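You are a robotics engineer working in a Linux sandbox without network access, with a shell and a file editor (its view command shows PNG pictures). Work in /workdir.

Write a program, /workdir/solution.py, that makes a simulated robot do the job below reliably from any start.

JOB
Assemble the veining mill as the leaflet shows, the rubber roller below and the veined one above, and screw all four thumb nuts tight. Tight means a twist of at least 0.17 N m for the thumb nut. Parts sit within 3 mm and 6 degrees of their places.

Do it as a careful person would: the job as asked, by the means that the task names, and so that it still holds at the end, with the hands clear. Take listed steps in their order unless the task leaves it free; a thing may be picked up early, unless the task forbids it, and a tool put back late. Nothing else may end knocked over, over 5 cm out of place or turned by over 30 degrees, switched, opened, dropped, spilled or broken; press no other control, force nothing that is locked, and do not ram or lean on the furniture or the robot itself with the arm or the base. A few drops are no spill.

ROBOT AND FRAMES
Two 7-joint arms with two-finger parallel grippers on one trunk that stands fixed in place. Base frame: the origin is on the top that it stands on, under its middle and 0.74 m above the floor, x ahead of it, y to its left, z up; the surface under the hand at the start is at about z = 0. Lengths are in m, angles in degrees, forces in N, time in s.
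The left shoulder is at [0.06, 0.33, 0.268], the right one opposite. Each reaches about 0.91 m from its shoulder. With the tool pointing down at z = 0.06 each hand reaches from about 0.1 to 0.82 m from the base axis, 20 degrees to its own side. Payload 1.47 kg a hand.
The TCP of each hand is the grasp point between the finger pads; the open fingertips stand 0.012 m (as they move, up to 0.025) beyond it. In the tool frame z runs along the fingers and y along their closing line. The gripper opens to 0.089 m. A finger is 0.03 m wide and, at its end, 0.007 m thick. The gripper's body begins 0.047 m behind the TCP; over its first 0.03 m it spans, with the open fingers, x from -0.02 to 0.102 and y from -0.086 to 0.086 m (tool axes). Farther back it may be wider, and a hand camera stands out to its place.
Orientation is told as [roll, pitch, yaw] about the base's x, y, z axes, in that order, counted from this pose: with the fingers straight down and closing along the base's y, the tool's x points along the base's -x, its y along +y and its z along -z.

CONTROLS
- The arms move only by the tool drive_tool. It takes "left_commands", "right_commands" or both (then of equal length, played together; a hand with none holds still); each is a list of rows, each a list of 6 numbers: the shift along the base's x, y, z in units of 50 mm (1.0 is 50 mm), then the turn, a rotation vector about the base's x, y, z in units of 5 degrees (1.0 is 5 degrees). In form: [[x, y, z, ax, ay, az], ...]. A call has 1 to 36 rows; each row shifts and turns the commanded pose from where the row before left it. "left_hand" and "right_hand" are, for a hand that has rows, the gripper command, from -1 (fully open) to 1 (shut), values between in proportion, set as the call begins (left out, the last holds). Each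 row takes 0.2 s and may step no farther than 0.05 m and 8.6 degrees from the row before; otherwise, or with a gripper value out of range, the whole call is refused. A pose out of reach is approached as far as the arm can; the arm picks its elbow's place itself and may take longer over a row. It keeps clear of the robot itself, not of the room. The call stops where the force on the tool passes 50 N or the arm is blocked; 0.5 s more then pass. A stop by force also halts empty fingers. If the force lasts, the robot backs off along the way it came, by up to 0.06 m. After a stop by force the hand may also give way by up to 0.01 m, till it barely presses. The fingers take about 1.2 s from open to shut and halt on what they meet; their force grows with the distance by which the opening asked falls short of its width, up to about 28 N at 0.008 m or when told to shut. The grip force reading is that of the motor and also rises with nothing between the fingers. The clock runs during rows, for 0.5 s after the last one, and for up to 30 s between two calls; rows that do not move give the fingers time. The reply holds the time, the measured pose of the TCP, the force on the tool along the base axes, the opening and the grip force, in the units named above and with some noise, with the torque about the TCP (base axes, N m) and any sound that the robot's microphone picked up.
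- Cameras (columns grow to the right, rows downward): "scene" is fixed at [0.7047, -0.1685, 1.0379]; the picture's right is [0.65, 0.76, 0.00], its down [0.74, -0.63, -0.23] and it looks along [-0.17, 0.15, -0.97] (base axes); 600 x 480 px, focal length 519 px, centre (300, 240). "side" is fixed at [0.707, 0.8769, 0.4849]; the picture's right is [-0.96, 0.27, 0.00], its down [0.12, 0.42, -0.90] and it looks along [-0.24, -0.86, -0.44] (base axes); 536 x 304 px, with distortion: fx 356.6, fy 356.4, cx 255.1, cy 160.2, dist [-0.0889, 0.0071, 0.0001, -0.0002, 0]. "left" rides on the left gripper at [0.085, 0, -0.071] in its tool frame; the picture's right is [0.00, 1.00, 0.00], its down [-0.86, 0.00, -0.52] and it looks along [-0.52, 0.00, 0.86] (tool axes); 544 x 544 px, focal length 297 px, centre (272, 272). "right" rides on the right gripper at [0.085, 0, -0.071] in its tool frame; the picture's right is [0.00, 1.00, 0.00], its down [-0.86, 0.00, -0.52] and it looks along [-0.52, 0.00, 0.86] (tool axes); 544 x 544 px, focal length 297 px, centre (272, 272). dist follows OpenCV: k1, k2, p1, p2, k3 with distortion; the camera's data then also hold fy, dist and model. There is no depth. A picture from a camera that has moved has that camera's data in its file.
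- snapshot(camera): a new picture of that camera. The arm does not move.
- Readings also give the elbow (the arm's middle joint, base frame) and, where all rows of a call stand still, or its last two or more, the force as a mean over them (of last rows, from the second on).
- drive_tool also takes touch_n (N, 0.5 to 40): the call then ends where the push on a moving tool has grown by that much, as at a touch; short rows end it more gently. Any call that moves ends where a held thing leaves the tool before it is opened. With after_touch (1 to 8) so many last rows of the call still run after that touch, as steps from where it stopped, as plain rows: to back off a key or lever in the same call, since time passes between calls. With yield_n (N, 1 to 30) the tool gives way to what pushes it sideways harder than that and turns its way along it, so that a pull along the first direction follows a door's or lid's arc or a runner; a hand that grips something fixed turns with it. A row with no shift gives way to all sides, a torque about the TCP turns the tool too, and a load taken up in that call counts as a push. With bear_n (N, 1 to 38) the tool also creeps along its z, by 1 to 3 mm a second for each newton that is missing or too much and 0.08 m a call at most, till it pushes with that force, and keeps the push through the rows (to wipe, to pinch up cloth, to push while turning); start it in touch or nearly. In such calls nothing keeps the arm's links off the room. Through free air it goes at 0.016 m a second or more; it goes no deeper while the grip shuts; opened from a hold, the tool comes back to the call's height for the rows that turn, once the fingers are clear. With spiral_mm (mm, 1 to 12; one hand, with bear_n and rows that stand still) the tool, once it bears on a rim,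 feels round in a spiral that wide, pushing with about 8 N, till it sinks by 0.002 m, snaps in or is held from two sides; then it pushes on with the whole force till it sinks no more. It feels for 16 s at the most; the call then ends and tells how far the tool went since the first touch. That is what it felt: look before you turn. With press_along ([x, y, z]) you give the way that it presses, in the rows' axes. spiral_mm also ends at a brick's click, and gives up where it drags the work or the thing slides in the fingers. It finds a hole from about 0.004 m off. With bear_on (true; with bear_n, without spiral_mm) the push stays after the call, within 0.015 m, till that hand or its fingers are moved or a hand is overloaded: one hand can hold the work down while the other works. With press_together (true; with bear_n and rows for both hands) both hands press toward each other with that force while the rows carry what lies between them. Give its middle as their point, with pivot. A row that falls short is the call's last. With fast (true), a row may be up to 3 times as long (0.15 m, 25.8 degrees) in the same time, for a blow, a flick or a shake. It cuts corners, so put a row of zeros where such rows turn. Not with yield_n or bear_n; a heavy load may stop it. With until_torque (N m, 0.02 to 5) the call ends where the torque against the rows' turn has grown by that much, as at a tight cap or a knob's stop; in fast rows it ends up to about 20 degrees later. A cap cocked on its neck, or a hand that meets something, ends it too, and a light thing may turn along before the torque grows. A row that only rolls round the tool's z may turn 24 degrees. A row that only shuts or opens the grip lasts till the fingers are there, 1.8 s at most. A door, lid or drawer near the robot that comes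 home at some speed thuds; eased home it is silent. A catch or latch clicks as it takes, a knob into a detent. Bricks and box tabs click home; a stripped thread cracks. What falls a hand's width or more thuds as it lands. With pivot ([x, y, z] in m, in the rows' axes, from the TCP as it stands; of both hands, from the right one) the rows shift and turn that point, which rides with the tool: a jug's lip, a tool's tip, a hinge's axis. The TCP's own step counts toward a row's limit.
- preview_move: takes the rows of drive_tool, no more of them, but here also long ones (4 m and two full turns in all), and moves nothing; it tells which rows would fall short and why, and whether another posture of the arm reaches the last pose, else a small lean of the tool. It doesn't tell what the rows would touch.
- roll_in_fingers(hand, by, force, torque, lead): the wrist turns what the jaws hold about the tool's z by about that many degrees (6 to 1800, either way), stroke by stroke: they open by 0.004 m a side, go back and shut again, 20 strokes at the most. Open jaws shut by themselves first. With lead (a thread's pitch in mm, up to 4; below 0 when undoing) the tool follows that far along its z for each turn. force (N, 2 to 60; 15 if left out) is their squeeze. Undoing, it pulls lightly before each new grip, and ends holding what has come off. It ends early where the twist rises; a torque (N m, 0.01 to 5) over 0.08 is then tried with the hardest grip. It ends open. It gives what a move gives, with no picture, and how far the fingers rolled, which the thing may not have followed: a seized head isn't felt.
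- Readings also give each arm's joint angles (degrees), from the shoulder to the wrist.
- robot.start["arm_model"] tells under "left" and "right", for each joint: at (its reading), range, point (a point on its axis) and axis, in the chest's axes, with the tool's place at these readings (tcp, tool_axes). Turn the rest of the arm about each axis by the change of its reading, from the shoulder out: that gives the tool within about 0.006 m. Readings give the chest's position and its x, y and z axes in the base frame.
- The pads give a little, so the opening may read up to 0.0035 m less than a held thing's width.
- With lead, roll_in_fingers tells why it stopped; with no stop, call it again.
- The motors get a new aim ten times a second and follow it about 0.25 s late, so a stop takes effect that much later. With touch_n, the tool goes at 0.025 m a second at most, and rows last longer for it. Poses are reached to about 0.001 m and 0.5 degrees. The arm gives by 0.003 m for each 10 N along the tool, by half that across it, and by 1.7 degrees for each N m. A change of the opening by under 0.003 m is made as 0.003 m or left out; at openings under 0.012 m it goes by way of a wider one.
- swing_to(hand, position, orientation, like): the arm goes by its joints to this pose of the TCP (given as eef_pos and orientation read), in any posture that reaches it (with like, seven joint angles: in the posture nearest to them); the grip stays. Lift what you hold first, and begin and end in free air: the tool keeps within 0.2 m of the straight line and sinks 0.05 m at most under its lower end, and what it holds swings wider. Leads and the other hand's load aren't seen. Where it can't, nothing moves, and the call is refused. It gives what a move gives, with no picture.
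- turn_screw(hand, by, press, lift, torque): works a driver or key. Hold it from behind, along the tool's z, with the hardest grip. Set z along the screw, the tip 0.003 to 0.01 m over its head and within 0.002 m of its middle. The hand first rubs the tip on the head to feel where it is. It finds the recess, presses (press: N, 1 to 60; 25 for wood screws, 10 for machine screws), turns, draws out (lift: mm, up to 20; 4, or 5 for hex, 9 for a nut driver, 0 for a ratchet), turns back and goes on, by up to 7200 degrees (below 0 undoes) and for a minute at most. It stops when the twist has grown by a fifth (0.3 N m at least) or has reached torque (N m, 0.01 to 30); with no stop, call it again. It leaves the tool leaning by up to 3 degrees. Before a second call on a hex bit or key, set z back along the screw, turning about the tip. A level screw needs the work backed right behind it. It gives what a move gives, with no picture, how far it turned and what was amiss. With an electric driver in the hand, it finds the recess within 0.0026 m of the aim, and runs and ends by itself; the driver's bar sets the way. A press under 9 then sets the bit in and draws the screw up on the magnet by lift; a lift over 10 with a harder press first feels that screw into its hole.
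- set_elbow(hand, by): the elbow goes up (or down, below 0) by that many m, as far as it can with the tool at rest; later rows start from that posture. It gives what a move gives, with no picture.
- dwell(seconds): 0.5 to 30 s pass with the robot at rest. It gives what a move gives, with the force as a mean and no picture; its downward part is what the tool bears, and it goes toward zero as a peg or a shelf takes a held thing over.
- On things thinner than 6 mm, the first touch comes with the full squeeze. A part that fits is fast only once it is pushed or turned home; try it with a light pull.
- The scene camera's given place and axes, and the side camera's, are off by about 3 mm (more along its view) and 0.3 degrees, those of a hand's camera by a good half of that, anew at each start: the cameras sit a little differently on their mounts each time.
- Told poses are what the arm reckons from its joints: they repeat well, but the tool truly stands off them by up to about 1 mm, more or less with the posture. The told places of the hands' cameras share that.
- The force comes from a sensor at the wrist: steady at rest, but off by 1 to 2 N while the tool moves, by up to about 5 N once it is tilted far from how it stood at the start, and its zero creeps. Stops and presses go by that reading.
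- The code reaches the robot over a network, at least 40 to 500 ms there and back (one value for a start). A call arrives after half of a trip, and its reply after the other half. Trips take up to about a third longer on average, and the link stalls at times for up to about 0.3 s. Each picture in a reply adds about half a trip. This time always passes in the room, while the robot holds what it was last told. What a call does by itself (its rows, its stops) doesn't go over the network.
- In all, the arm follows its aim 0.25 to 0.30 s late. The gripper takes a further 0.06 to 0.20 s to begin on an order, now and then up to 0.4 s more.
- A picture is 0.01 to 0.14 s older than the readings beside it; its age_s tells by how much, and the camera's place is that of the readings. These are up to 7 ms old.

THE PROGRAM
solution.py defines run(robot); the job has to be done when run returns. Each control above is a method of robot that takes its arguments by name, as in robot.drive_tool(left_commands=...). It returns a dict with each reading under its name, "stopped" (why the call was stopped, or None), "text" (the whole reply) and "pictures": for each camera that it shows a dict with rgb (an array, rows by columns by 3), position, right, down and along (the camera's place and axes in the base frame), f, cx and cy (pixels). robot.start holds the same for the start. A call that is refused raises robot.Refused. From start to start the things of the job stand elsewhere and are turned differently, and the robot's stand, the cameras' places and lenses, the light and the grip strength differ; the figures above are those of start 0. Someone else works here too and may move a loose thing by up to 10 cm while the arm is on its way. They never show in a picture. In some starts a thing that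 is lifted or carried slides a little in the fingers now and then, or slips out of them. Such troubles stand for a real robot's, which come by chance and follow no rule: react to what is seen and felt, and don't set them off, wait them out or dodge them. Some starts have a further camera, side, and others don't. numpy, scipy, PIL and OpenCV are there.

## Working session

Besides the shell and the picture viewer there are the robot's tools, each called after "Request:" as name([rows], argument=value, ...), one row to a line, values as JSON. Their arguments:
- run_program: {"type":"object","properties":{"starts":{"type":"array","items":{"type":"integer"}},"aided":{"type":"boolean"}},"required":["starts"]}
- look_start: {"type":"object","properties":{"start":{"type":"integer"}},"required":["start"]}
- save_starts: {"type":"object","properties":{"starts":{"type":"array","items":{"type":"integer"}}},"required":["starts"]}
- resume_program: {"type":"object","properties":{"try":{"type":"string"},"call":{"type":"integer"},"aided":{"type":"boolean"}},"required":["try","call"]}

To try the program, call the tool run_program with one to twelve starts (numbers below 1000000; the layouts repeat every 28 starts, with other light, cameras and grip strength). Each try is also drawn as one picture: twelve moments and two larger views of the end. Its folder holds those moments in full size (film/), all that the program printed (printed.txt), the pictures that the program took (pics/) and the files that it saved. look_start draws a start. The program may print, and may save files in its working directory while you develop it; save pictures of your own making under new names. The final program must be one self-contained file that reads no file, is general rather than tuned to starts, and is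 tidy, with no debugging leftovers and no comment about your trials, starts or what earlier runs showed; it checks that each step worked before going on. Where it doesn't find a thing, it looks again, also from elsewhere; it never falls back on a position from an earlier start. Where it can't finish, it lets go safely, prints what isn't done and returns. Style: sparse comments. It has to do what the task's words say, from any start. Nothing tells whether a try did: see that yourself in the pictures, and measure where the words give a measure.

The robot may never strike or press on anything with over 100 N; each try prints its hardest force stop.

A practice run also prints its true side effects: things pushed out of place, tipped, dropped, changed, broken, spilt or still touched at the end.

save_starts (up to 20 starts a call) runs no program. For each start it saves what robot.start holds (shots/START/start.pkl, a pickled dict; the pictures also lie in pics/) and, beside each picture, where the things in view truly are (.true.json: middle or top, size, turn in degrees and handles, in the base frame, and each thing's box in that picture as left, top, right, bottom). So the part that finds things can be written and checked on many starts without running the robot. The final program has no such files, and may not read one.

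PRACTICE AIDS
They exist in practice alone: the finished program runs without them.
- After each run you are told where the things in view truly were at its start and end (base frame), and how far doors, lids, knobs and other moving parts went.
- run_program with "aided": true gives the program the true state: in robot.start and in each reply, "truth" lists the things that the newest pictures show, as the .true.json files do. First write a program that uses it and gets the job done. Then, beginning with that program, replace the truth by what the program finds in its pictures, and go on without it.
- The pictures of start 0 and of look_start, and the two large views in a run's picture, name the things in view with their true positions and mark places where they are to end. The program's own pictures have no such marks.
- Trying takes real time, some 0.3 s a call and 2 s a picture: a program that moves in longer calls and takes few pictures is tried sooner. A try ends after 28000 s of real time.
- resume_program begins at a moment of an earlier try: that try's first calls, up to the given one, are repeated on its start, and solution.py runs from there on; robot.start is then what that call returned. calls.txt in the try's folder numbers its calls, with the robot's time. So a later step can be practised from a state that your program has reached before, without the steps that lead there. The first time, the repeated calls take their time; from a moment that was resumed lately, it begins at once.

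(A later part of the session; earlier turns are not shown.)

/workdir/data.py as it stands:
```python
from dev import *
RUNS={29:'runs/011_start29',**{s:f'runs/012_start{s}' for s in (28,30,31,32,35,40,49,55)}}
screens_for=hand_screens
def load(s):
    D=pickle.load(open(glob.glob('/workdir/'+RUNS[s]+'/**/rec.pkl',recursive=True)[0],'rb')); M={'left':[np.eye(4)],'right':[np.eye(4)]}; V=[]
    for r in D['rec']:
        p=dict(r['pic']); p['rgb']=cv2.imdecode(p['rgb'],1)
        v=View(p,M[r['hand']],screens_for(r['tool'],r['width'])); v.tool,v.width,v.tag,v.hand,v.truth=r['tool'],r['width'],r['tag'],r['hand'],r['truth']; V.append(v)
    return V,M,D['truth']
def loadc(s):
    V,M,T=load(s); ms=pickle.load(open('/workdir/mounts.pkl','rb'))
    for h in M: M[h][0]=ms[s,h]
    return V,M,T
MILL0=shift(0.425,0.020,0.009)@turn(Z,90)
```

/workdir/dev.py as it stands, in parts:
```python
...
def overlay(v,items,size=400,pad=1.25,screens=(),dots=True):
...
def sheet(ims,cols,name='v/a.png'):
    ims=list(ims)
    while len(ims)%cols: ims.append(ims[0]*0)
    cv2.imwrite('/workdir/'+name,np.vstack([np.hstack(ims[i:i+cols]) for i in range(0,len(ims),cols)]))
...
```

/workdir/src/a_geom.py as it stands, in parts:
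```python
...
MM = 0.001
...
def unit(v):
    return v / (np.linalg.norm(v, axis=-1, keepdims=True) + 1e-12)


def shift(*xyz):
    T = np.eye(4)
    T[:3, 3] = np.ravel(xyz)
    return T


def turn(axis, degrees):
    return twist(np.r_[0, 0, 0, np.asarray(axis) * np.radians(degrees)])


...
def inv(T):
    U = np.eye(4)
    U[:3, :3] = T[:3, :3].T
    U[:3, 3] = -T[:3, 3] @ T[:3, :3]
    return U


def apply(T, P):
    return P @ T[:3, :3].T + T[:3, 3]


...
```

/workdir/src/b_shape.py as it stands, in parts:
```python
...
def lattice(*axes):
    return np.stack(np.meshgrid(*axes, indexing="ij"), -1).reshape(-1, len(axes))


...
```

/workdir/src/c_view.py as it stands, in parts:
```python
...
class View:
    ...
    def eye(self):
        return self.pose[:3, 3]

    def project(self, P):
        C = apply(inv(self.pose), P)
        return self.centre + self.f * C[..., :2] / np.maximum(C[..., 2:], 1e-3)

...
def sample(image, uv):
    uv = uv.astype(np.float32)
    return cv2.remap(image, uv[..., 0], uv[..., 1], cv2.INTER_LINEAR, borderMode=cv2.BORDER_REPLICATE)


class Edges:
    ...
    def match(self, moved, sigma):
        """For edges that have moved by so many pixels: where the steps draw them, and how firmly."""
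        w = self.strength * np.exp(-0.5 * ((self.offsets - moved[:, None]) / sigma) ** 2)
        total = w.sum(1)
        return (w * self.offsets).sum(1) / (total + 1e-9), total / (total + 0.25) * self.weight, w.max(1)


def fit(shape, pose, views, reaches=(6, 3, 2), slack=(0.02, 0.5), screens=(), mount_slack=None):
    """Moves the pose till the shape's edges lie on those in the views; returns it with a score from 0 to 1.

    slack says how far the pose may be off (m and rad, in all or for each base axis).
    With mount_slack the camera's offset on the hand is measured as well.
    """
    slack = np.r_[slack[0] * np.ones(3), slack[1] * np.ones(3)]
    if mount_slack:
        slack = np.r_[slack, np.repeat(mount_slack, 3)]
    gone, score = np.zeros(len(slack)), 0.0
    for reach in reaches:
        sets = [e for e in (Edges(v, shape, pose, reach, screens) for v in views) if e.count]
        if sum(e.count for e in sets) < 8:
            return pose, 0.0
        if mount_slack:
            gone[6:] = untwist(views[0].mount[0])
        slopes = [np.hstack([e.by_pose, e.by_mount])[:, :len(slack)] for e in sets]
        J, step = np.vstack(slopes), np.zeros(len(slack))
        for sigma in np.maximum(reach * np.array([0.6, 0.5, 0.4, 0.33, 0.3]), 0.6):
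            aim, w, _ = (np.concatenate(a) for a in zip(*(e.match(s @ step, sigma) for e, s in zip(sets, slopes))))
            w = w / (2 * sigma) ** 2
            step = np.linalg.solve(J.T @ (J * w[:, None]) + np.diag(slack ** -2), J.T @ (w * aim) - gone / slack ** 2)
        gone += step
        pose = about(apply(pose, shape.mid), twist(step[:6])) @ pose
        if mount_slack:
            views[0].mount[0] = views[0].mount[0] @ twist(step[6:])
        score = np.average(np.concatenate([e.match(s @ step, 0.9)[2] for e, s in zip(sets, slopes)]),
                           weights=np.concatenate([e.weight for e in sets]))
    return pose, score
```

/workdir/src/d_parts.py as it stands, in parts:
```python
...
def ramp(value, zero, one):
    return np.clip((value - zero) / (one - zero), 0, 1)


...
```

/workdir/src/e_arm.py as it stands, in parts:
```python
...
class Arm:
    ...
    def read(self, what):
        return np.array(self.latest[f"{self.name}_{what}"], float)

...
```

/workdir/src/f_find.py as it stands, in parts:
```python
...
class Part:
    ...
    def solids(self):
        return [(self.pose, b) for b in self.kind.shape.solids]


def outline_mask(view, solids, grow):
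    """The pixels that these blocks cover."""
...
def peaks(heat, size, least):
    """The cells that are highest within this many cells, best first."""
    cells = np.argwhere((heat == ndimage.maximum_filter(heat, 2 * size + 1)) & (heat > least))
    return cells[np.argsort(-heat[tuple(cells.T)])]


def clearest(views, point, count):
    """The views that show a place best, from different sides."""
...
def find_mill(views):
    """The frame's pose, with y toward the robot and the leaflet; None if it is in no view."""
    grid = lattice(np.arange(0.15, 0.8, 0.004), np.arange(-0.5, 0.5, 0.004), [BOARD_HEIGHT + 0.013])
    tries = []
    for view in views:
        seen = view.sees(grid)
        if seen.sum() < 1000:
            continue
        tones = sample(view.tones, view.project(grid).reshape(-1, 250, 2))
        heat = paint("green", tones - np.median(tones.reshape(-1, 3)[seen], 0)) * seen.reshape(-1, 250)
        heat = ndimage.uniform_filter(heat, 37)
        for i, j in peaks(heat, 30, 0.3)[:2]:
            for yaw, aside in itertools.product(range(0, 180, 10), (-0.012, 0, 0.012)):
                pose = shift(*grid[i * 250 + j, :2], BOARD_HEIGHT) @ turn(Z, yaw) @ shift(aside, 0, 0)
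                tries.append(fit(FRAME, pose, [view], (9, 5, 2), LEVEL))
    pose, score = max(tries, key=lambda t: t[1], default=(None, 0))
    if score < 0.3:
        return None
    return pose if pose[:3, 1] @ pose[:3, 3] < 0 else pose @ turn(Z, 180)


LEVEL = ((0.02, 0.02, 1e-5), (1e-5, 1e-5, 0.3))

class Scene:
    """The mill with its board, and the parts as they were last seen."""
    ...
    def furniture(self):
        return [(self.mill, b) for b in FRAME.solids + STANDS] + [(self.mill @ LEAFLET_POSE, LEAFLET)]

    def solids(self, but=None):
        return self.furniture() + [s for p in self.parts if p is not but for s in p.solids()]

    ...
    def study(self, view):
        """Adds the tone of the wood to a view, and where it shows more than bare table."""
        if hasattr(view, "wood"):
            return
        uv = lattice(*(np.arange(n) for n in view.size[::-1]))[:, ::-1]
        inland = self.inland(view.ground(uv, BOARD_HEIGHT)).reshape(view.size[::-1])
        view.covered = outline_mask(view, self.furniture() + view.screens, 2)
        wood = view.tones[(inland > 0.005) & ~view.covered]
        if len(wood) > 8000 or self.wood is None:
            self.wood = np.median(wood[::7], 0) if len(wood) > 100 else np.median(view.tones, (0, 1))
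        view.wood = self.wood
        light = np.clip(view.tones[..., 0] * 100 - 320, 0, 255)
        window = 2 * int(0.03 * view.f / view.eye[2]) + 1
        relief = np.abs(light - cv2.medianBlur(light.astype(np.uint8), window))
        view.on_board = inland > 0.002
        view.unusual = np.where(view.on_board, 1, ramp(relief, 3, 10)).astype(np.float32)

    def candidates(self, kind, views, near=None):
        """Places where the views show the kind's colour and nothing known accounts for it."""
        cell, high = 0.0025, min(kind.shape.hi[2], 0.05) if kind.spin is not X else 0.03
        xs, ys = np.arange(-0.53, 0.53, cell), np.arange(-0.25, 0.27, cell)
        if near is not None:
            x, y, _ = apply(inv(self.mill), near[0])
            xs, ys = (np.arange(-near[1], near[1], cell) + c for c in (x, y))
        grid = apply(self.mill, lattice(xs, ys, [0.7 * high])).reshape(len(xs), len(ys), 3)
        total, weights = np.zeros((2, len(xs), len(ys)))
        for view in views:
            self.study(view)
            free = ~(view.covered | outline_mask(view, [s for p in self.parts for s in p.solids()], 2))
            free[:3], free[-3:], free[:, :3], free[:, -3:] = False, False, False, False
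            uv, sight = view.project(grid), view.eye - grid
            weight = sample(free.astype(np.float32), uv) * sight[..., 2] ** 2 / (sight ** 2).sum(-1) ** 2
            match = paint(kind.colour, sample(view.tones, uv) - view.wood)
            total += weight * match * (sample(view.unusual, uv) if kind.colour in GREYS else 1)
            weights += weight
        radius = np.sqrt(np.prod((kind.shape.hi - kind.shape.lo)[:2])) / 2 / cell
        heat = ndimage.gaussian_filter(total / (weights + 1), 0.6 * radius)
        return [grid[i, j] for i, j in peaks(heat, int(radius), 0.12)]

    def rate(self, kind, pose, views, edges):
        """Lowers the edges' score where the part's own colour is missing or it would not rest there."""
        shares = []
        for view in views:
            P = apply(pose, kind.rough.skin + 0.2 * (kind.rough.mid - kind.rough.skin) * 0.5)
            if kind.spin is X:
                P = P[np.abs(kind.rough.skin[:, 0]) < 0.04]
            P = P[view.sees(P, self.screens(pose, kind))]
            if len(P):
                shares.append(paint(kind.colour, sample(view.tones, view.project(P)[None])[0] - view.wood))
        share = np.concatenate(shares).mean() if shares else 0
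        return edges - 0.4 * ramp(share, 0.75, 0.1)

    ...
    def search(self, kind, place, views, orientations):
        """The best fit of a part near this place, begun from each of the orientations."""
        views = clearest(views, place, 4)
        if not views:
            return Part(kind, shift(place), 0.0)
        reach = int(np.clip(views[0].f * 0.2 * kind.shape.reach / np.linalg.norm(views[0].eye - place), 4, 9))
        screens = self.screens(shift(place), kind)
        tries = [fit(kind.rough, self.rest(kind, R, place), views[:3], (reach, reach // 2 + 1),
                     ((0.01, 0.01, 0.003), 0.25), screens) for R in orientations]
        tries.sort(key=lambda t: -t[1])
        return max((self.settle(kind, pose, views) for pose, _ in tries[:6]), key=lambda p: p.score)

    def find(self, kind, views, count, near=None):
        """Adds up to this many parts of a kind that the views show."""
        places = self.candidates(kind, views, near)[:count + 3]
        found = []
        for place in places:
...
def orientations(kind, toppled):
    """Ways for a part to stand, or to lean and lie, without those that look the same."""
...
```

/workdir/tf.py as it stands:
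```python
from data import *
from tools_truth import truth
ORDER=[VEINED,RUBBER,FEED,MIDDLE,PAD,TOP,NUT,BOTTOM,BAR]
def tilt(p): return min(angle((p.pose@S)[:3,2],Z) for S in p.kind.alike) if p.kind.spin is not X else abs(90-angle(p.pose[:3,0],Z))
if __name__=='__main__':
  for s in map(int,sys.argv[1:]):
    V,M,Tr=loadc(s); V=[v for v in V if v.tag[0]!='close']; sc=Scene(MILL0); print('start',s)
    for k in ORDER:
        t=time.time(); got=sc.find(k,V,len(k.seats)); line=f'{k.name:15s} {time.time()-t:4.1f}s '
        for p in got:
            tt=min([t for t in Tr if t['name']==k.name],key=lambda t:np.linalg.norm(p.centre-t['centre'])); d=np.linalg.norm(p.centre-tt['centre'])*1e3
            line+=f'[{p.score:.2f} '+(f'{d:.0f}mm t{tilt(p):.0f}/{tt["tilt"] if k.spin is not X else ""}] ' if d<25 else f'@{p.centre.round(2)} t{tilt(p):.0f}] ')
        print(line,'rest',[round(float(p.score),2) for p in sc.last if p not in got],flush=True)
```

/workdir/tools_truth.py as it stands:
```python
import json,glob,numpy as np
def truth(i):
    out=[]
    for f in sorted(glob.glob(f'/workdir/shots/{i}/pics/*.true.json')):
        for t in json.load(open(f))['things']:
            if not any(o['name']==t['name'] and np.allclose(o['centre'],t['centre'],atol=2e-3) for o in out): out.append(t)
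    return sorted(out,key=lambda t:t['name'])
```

View /workdir/v/a.png

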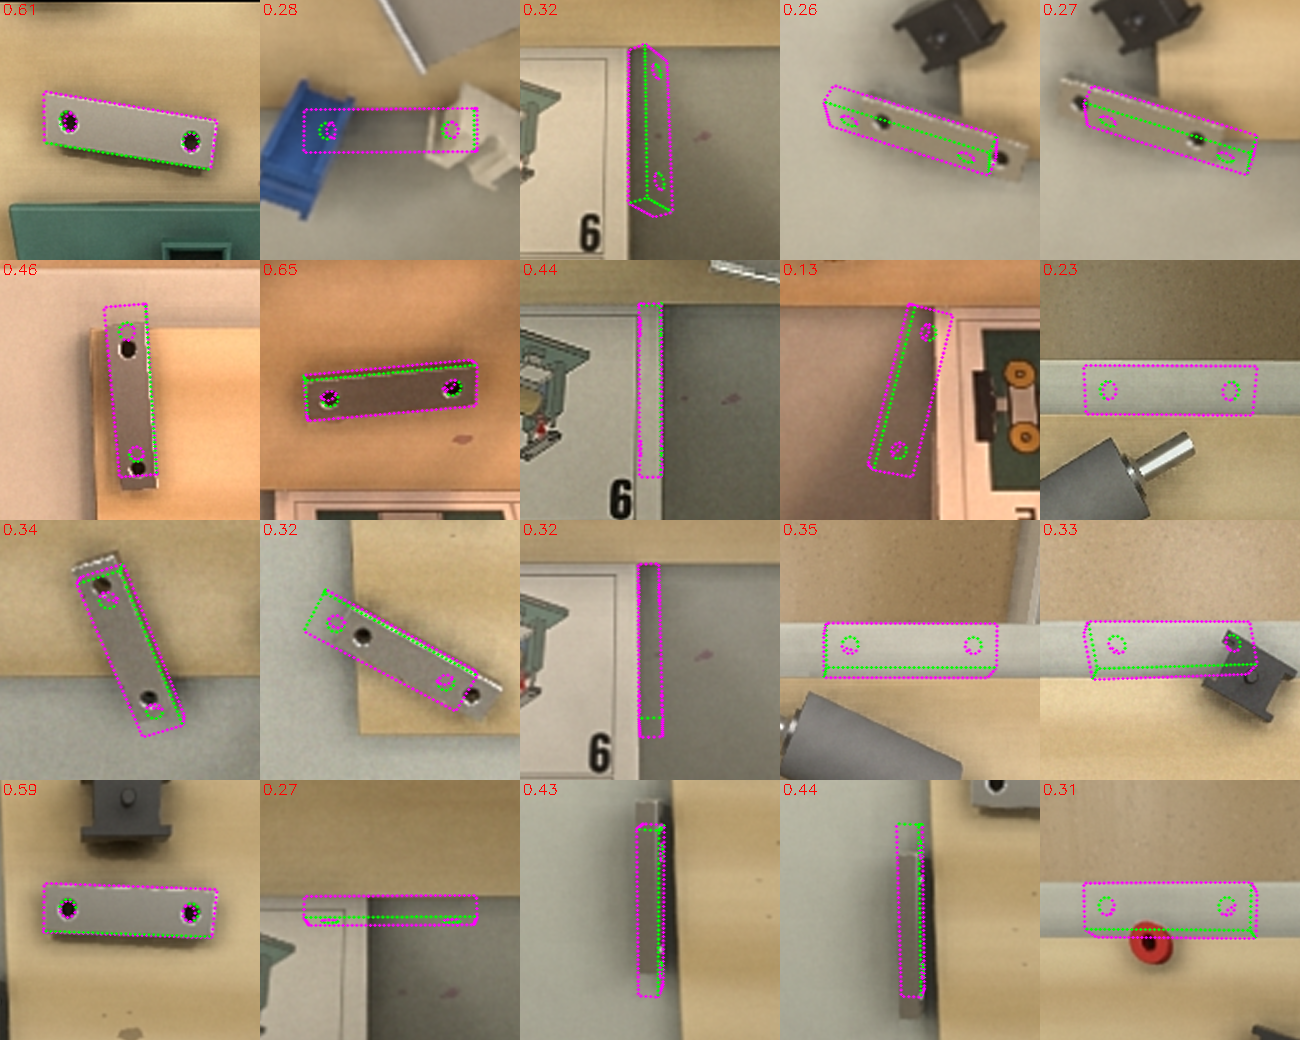

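```bash
cd /workdir && python - <<'E'
s=open('src/c_view.py').read()
a=s.index("        score = np.average(")
s=s[:a]+'''    return pose, support(sets, np.concatenate([e.match(s @ step, 0.9)[2] for e, s in zip(sets, slopes)]))


def support(sets, matches):
    """The mean of how well the edges match in all, and of how well they do in the worst direction."""
    weights, across = np.concatenate([e.weight for e in sets]), unit(np.vstack([e.by_pose[:, :3] for e in sets]))
    mean, spare = np.average(matches, weights=weights), 0.01 * weights.sum() * np.eye(3)
    found, wanted = (across.T @ (across * w[:, None]) for w in (weights * matches, weights))
    return (mean + np.linalg.eigvals(np.linalg.solve(wanted + spare, found + mean * spare)).real.min()) / 2
'''
s=s.replace("gone, score = np.zeros(len(slack)), 0.0","gone = np.zeros(len(slack))")
open('src/c_view.py','w').write(s)
s=open('src/f_find.py').read()
a=s.index("        uv = lattice(*(np.arange(n) for n in view.size"); b=s.index("    def candidates")
s=s[:a]+'''        ground = view.ground(lattice(*(np.arange(n) for n in view.size[::-1]))[:, ::-1], BOARD_HEIGHT)
        ground = ground.reshape(*view.size[::-1], 3)
        inland = self.inland(ground)
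        view.covered = outline_mask(view, self.furniture() + view.screens, 2)
        wood = view.tones[(inland > 0.005) & ~view.covered]
        if len(wood) > 8000 or self.wood is None:
            self.wood = np.median(wood[::7], 0) if len(wood) > 100 else np.median(view.tones, (0, 1))
        view.wood = self.wood
        light = sample(cv2.blur(view.tones[..., 0], (3, 3)), view.project(self.plan(0)))
        relief = np.min([np.abs(light - np.array([ndimage.median_filter(row, 65) for row in light])),
                         np.abs(light - np.array([ndimage.median_filter(row, 65) for row in light.T]).T)], 0)
        cells = (apply(inv(self.mill), ground)[..., 1::-1] - (PLAN_Y[0], PLAN_X[0])) / CELL
        view.unusual = np.where(inland > 0.002, 1, ramp(sample(relief, cells), 0.03, 0.1)).astype(np.float32)

    def plan(self, height):
        """A grid over the board and the table round it."""
        return apply(self.mill, lattice(PLAN_X, PLAN_Y, [height])).reshape(len(PLAN_X), -1, 3)

'''+s[b:]
a=s.index("        cell, high = "); b=s.index("        for view in views:\n            self.study(view)\n            free")
s=s[:a]+'''        grid = self.plan(0.7 * (0.03 if kind.spin is X else kind.shape.hi[2]))
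        total, weights = np.zeros((2, *grid.shape[:2]))
'''+s[b:]
s=s.replace("/ 2 / cell","/ 2 / CELL")
s=s.replace("        return [grid[i, j] for i, j in peaks(heat, int(radius), 0.12)]","        return [grid[i, j] for i, j in peaks(heat, int(radius), 0.1)]")
s=s.replace("LEVEL = (","CELL = 0.0025\nPLAN_X, PLAN_Y = np.arange(-0.55, 0.55, CELL), np.arange(-0.26, 0.28, CELL)\nLEVEL = (")
s=s.replace('''        tries.sort(key=lambda t: -t[1])
''','''        tries.sort(key=lambda t: -t[1])
        size = kind.shape.hi - kind.shape.lo
        if size.max() > 2 * np.median(size):
            slides = [shift(s * MM * np.eye(3)[size.argmax()]) for s in (-24, -16, -8, 8, 16, 24)]
            tries += [fit(kind.rough, pose @ S, views[:3], (reach, 3), (0.01, 0.25), screens) for pose, _ in tries[:4] for S in slides]
            tries.sort(key=lambda t: -t[1])
''')
open('src/f_find.py','w').write(s)
s=open('tf.py').read()
s=s.replace("got=sc.find(k,V,len(k.seats));","got=sc.find(k,V,len(k.seats));").replace("        print(line,","        if not Q or min([p.score for p in got]+[1])<0.45 or len(got)<len(k.seats) or max([p.score for p in sc.last if p not in got]+[0])>0.22 or k is BAR: print(line,").replace("ORDER=","Q=1\nORDER=",1)
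open('tf.py','w').write(s)
E
export OMP_NUM_THREADS=1; (python tf.py 28 29 30 31 32 > o1.txt &  python tf.py 35 40 49 55 > o2.txt; wait); cat o1.txt o2.txt
```

```text
start 28
yoke bar         2.5s [0.62 2mm t6/0] [0.55 2mm t2/0]  rest [0.11, 0.16, 0.02]
start 29
feed plate      13.1s [0.49 2mm t0/0] [0.39 1mm t3/0]  rest [0.12, 0.2, 0.04]
middle bearing   2.5s [0.52 1mm t1/0] [0.42 1mm t21/20]  rest []
top bearing      3.5s [0.55 1mm t1/0] [0.44 1mm t24/20]  rest [0.11, 0.08, 0.12]
yoke bar         8.3s [0.59 1mm t1/0] [0.29 @[0.28 0.3  0.01] t46]  rest [0.15, 0.21, 0.13]
start 30
yoke bar         1.9s [0.62 1mm t2/0] [0.61 1mm t0/0]  rest [0.13, 0.04, 0.12]
start 31
yoke bar         1.7s [0.48 1mm t1/0] [0.44 1mm t3/0]  rest [0.04, 0.2, 0.18]
start 32
yoke bar         3.3s [0.57 1mm t2/0] [0.50 2mm t2/0]  rest [0.16, 0.18, 0.13]
start 35
feed plate       3.6s [0.50 1mm t0/0] [0.42 2mm t2/0]  rest [-0.02, -0.05, -0.06]
bottom bearing   1.2s [0.54 0mm t1/0] [0.44 1mm t1/0]  rest [-0.06, 0.0, 0.14]
yoke bar         3.3s [0.56 0mm t1/0] [0.48 1mm t89/90]  rest [0.16, 0.18, 0.04]
start 40
veined roller    4.4s [0.42 1mm t0/]  rest [-0.26, -0.28]
rubber roller    5.2s [0.34 9mm t1/]  rest [0.07, -0.1, 0.07]
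feed plate      13.9s [0.37 4mm t2/0] [0.31 2mm t2/0]  rest [-0.02, -0.07, -0.15]
middle bearing   0.6s [0.42 2mm t1/0] [0.41 2mm t2/0]  rest []
top bearing     12.9s [0.38 2mm t2/0] [0.34 2mm t26/20]  rest [0.09, 0.14, -0.12]
bottom bearing  13.1s [0.39 2mm t1/0] [0.38 2mm t0/0]  rest [-0.06, -0.07, 0.02]
yoke bar         7.5s [0.42 1mm t9/0] [0.33 1mm t4/0]  rest [0.07, 0.13, 0.16]
start 49
feed plate       1.1s [0.45 2mm t1/0] [0.44 2mm t2/0]  rest [-0.11, 0.02, -0.16]
top bearing      2.6s [0.49 1mm t2/0] [0.44 5mm t90/90]  rest [0.03, -0.28, -0.2]
yoke bar         6.3s [0.59 2mm t0/0] [0.39 1mm t3/0]  rest [0.15, 0.25, 0.07]
start 55
yoke bar         2.9s [0.56 1mm t2/0] [0.52 1mm t2/0]  rest [0.09, 0.21, 0.06]
```

```bash
cd /workdir && python - <<'E'
s=open('src/f_find.py').read()
a=s.index("        radius = np.sqrt(np.prod("); b=s.index("    def rate(")
s=s[:a]+'''        half = (kind.shape.solids[0].half if kind.spin is X else (kind.shape.hi - kind.shape.lo) / 2)[:2] / CELL
        share, heat = (total / (weights + 1)).astype(np.float32), 0
        for yaw in range(0, 180, 15):
            out = (np.abs(lattice(*[np.arange(-24, 25)] * 2) @ turn(Z, yaw)[:2, :2]) - half).max(1).reshape(49, 49)
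            inner, rim = ramp(out, 0.5, -0.5), (out > 2) & (out < 5)
            heat = np.maximum(heat, cv2.filter2D(share, -1, inner / inner.sum() - 0.5 * rim / rim.sum()))
        return [grid[i, j] for i, j in peaks(ndimage.gaussian_filter(heat, 1), int(half.mean()), 0.1)]

'''+s[b:]
open('src/f_find.py','w').write(s)
E
export OMP_NUM_THREADS=1; (python tf.py 28 29 30 31 32 > o1.txt &  python tf.py 35 40 49 55 > o2.txt; wait); cat o1.txt o2.txt
```

```text
start 28
yoke bar         2.5s [0.65 2mm t9/0] [0.55 2mm t2/0]  rest [0.13, 0.11, 0.05]
start 29
feed plate      13.0s [0.49 2mm t0/0] [0.39 1mm t3/0]  rest [0.12, -0.01, 0.18]
middle bearing   2.5s [0.52 1mm t1/0] [0.44 1mm t21/20]  rest []
top bearing      3.5s [0.55 1mm t1/0] [0.44 1mm t24/20]  rest [0.16, 0.1, 0.11]
yoke bar         8.1s [0.59 1mm t1/0] [0.29 @[0.28 0.31 0.01] t46]  rest [0.1, 0.25, 0.19]
start 30
yoke bar         1.8s [0.62 1mm t2/0] [0.61 1mm t1/0]  rest [0.19, 0.11, 0.06]
start 31
yoke bar         3.2s [0.48 1mm t1/0] [0.44 1mm t3/0]  rest [0.05, 0.16, 0.21]
start 32
yoke bar         4.7s [0.57 1mm t2/0] [0.50 2mm t2/0]  rest [0.16, 0.39, 0.12]
start 35
feed plate       3.7s [0.50 1mm t0/0] [0.42 2mm t1/0]  rest [-0.15, -0.03, -0.07]
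bottom bearing   1.2s [0.54 0mm t1/0] [0.44 1mm t1/0]  rest [-0.06, 0.04, 0.15]
yoke bar         3.3s [0.56 0mm t0/0] [0.48 1mm t89/90]  rest [0.17, 0.11, 0.02]
start 40
veined roller    5.5s [0.42 1mm t0/]  rest [-0.33, -0.28, -0.33]
rubber roller    5.5s [0.34 9mm t1/]  rest [-0.1, 0.07, 0.08]
feed plate      13.2s [0.37 4mm t2/0] [0.31 2mm t2/0]  rest [-0.02, -0.08, -0.12]
middle bearing   0.6s [0.42 2mm t1/0] [0.41 2mm t2/0]  rest []
top bearing     12.0s [0.38 2mm t2/0] [0.34 2mm t27/20]  rest [0.09, -0.11, 0.09]
bottom bearing  10.7s [0.42 2mm t0/0] [0.38 2mm t0/0]  rest [-0.08, -0.01, 0.02]
yoke bar         7.5s [0.42 1mm t9/0] [0.28 1mm t5/0]  rest [0.05, 0.04, -0.09]
start 49
feed plate       1.1s [0.45 2mm t0/0] [0.44 2mm t2/0]  rest [-0.15, -0.01, -0.16]
top bearing      2.6s [0.49 1mm t2/0] [0.44 5mm t90/90]  rest [0.0, -0.27, -0.25]
yoke bar         6.6s [0.59 2mm t0/0] [0.39 1mm t3/0]  rest [0.23, 0.17, 0.08]
start 55
yoke bar         2.8s [0.56 1mm t2/0] [0.52 1mm t2/0]  rest [0.1, 0.05, 0.18]
```

```bash
cd /workdir && cat > t.py <<'E'
from tf import *
V,M,Tr=loadc(29); C=[v for v in V if v.tag[0]=='close' and v.tag[1]=='yoke bar']; V=[v for v in V if v.tag[0]!='close']; sc=Scene(MILL0)
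for k in ORDER[:-1]: sc.find(k,V,len(k.seats))
print(np.round(sc.candidates(BAR,V)[:6],3).tolist())
c=np.array([0.298,0.437,0.012]); ims=[]
for W in (V,C[:3]):
  for pl in (c,c+[0.003,0.008,0]):
    for top in (False,True):
        p=sc.search(BAR,pl,W,orientations(BAR,top)); print(top,round(p.score,2),p.centre,tilt(p))
  ims+=[overlay(v,[(BAR.shape,p.pose)],350,1.4) for v in (clearest(W,c,4)*2)[:4]]
sheet(ims,4)
E
export OMP_NUM_THREADS=1; python t.py
```

```text
[[0.517, 0.047, 0.015], [0.312, 0.44, 0.015], [0.405, 0.435, 0.015], [0.275, 0.307, 0.015], [0.147, -0.288, 0.015], [0.25, 0.242, 0.015]]
False 0.33 [0.2975 0.4369 0.0122] 11.765298567613959
True 0.33 [0.2975 0.4369 0.0122] 11.796264942914732
False 0.33 [0.2975 0.4369 0.0122] 11.761883039937462
True 0.34 [0.2975 0.4369 0.0122] 11.779325664069829
False 0.46 [0.2972 0.4363 0.0124] 11.930807503887406
True 0.46 [0.2972 0.4363 0.0124] 11.940559556219357
False 0.46 [0.2972 0.4363 0.0124] 11.938696363089285
True 0.45 [0.2972 0.4363 0.0124] 11.947331026476103
```

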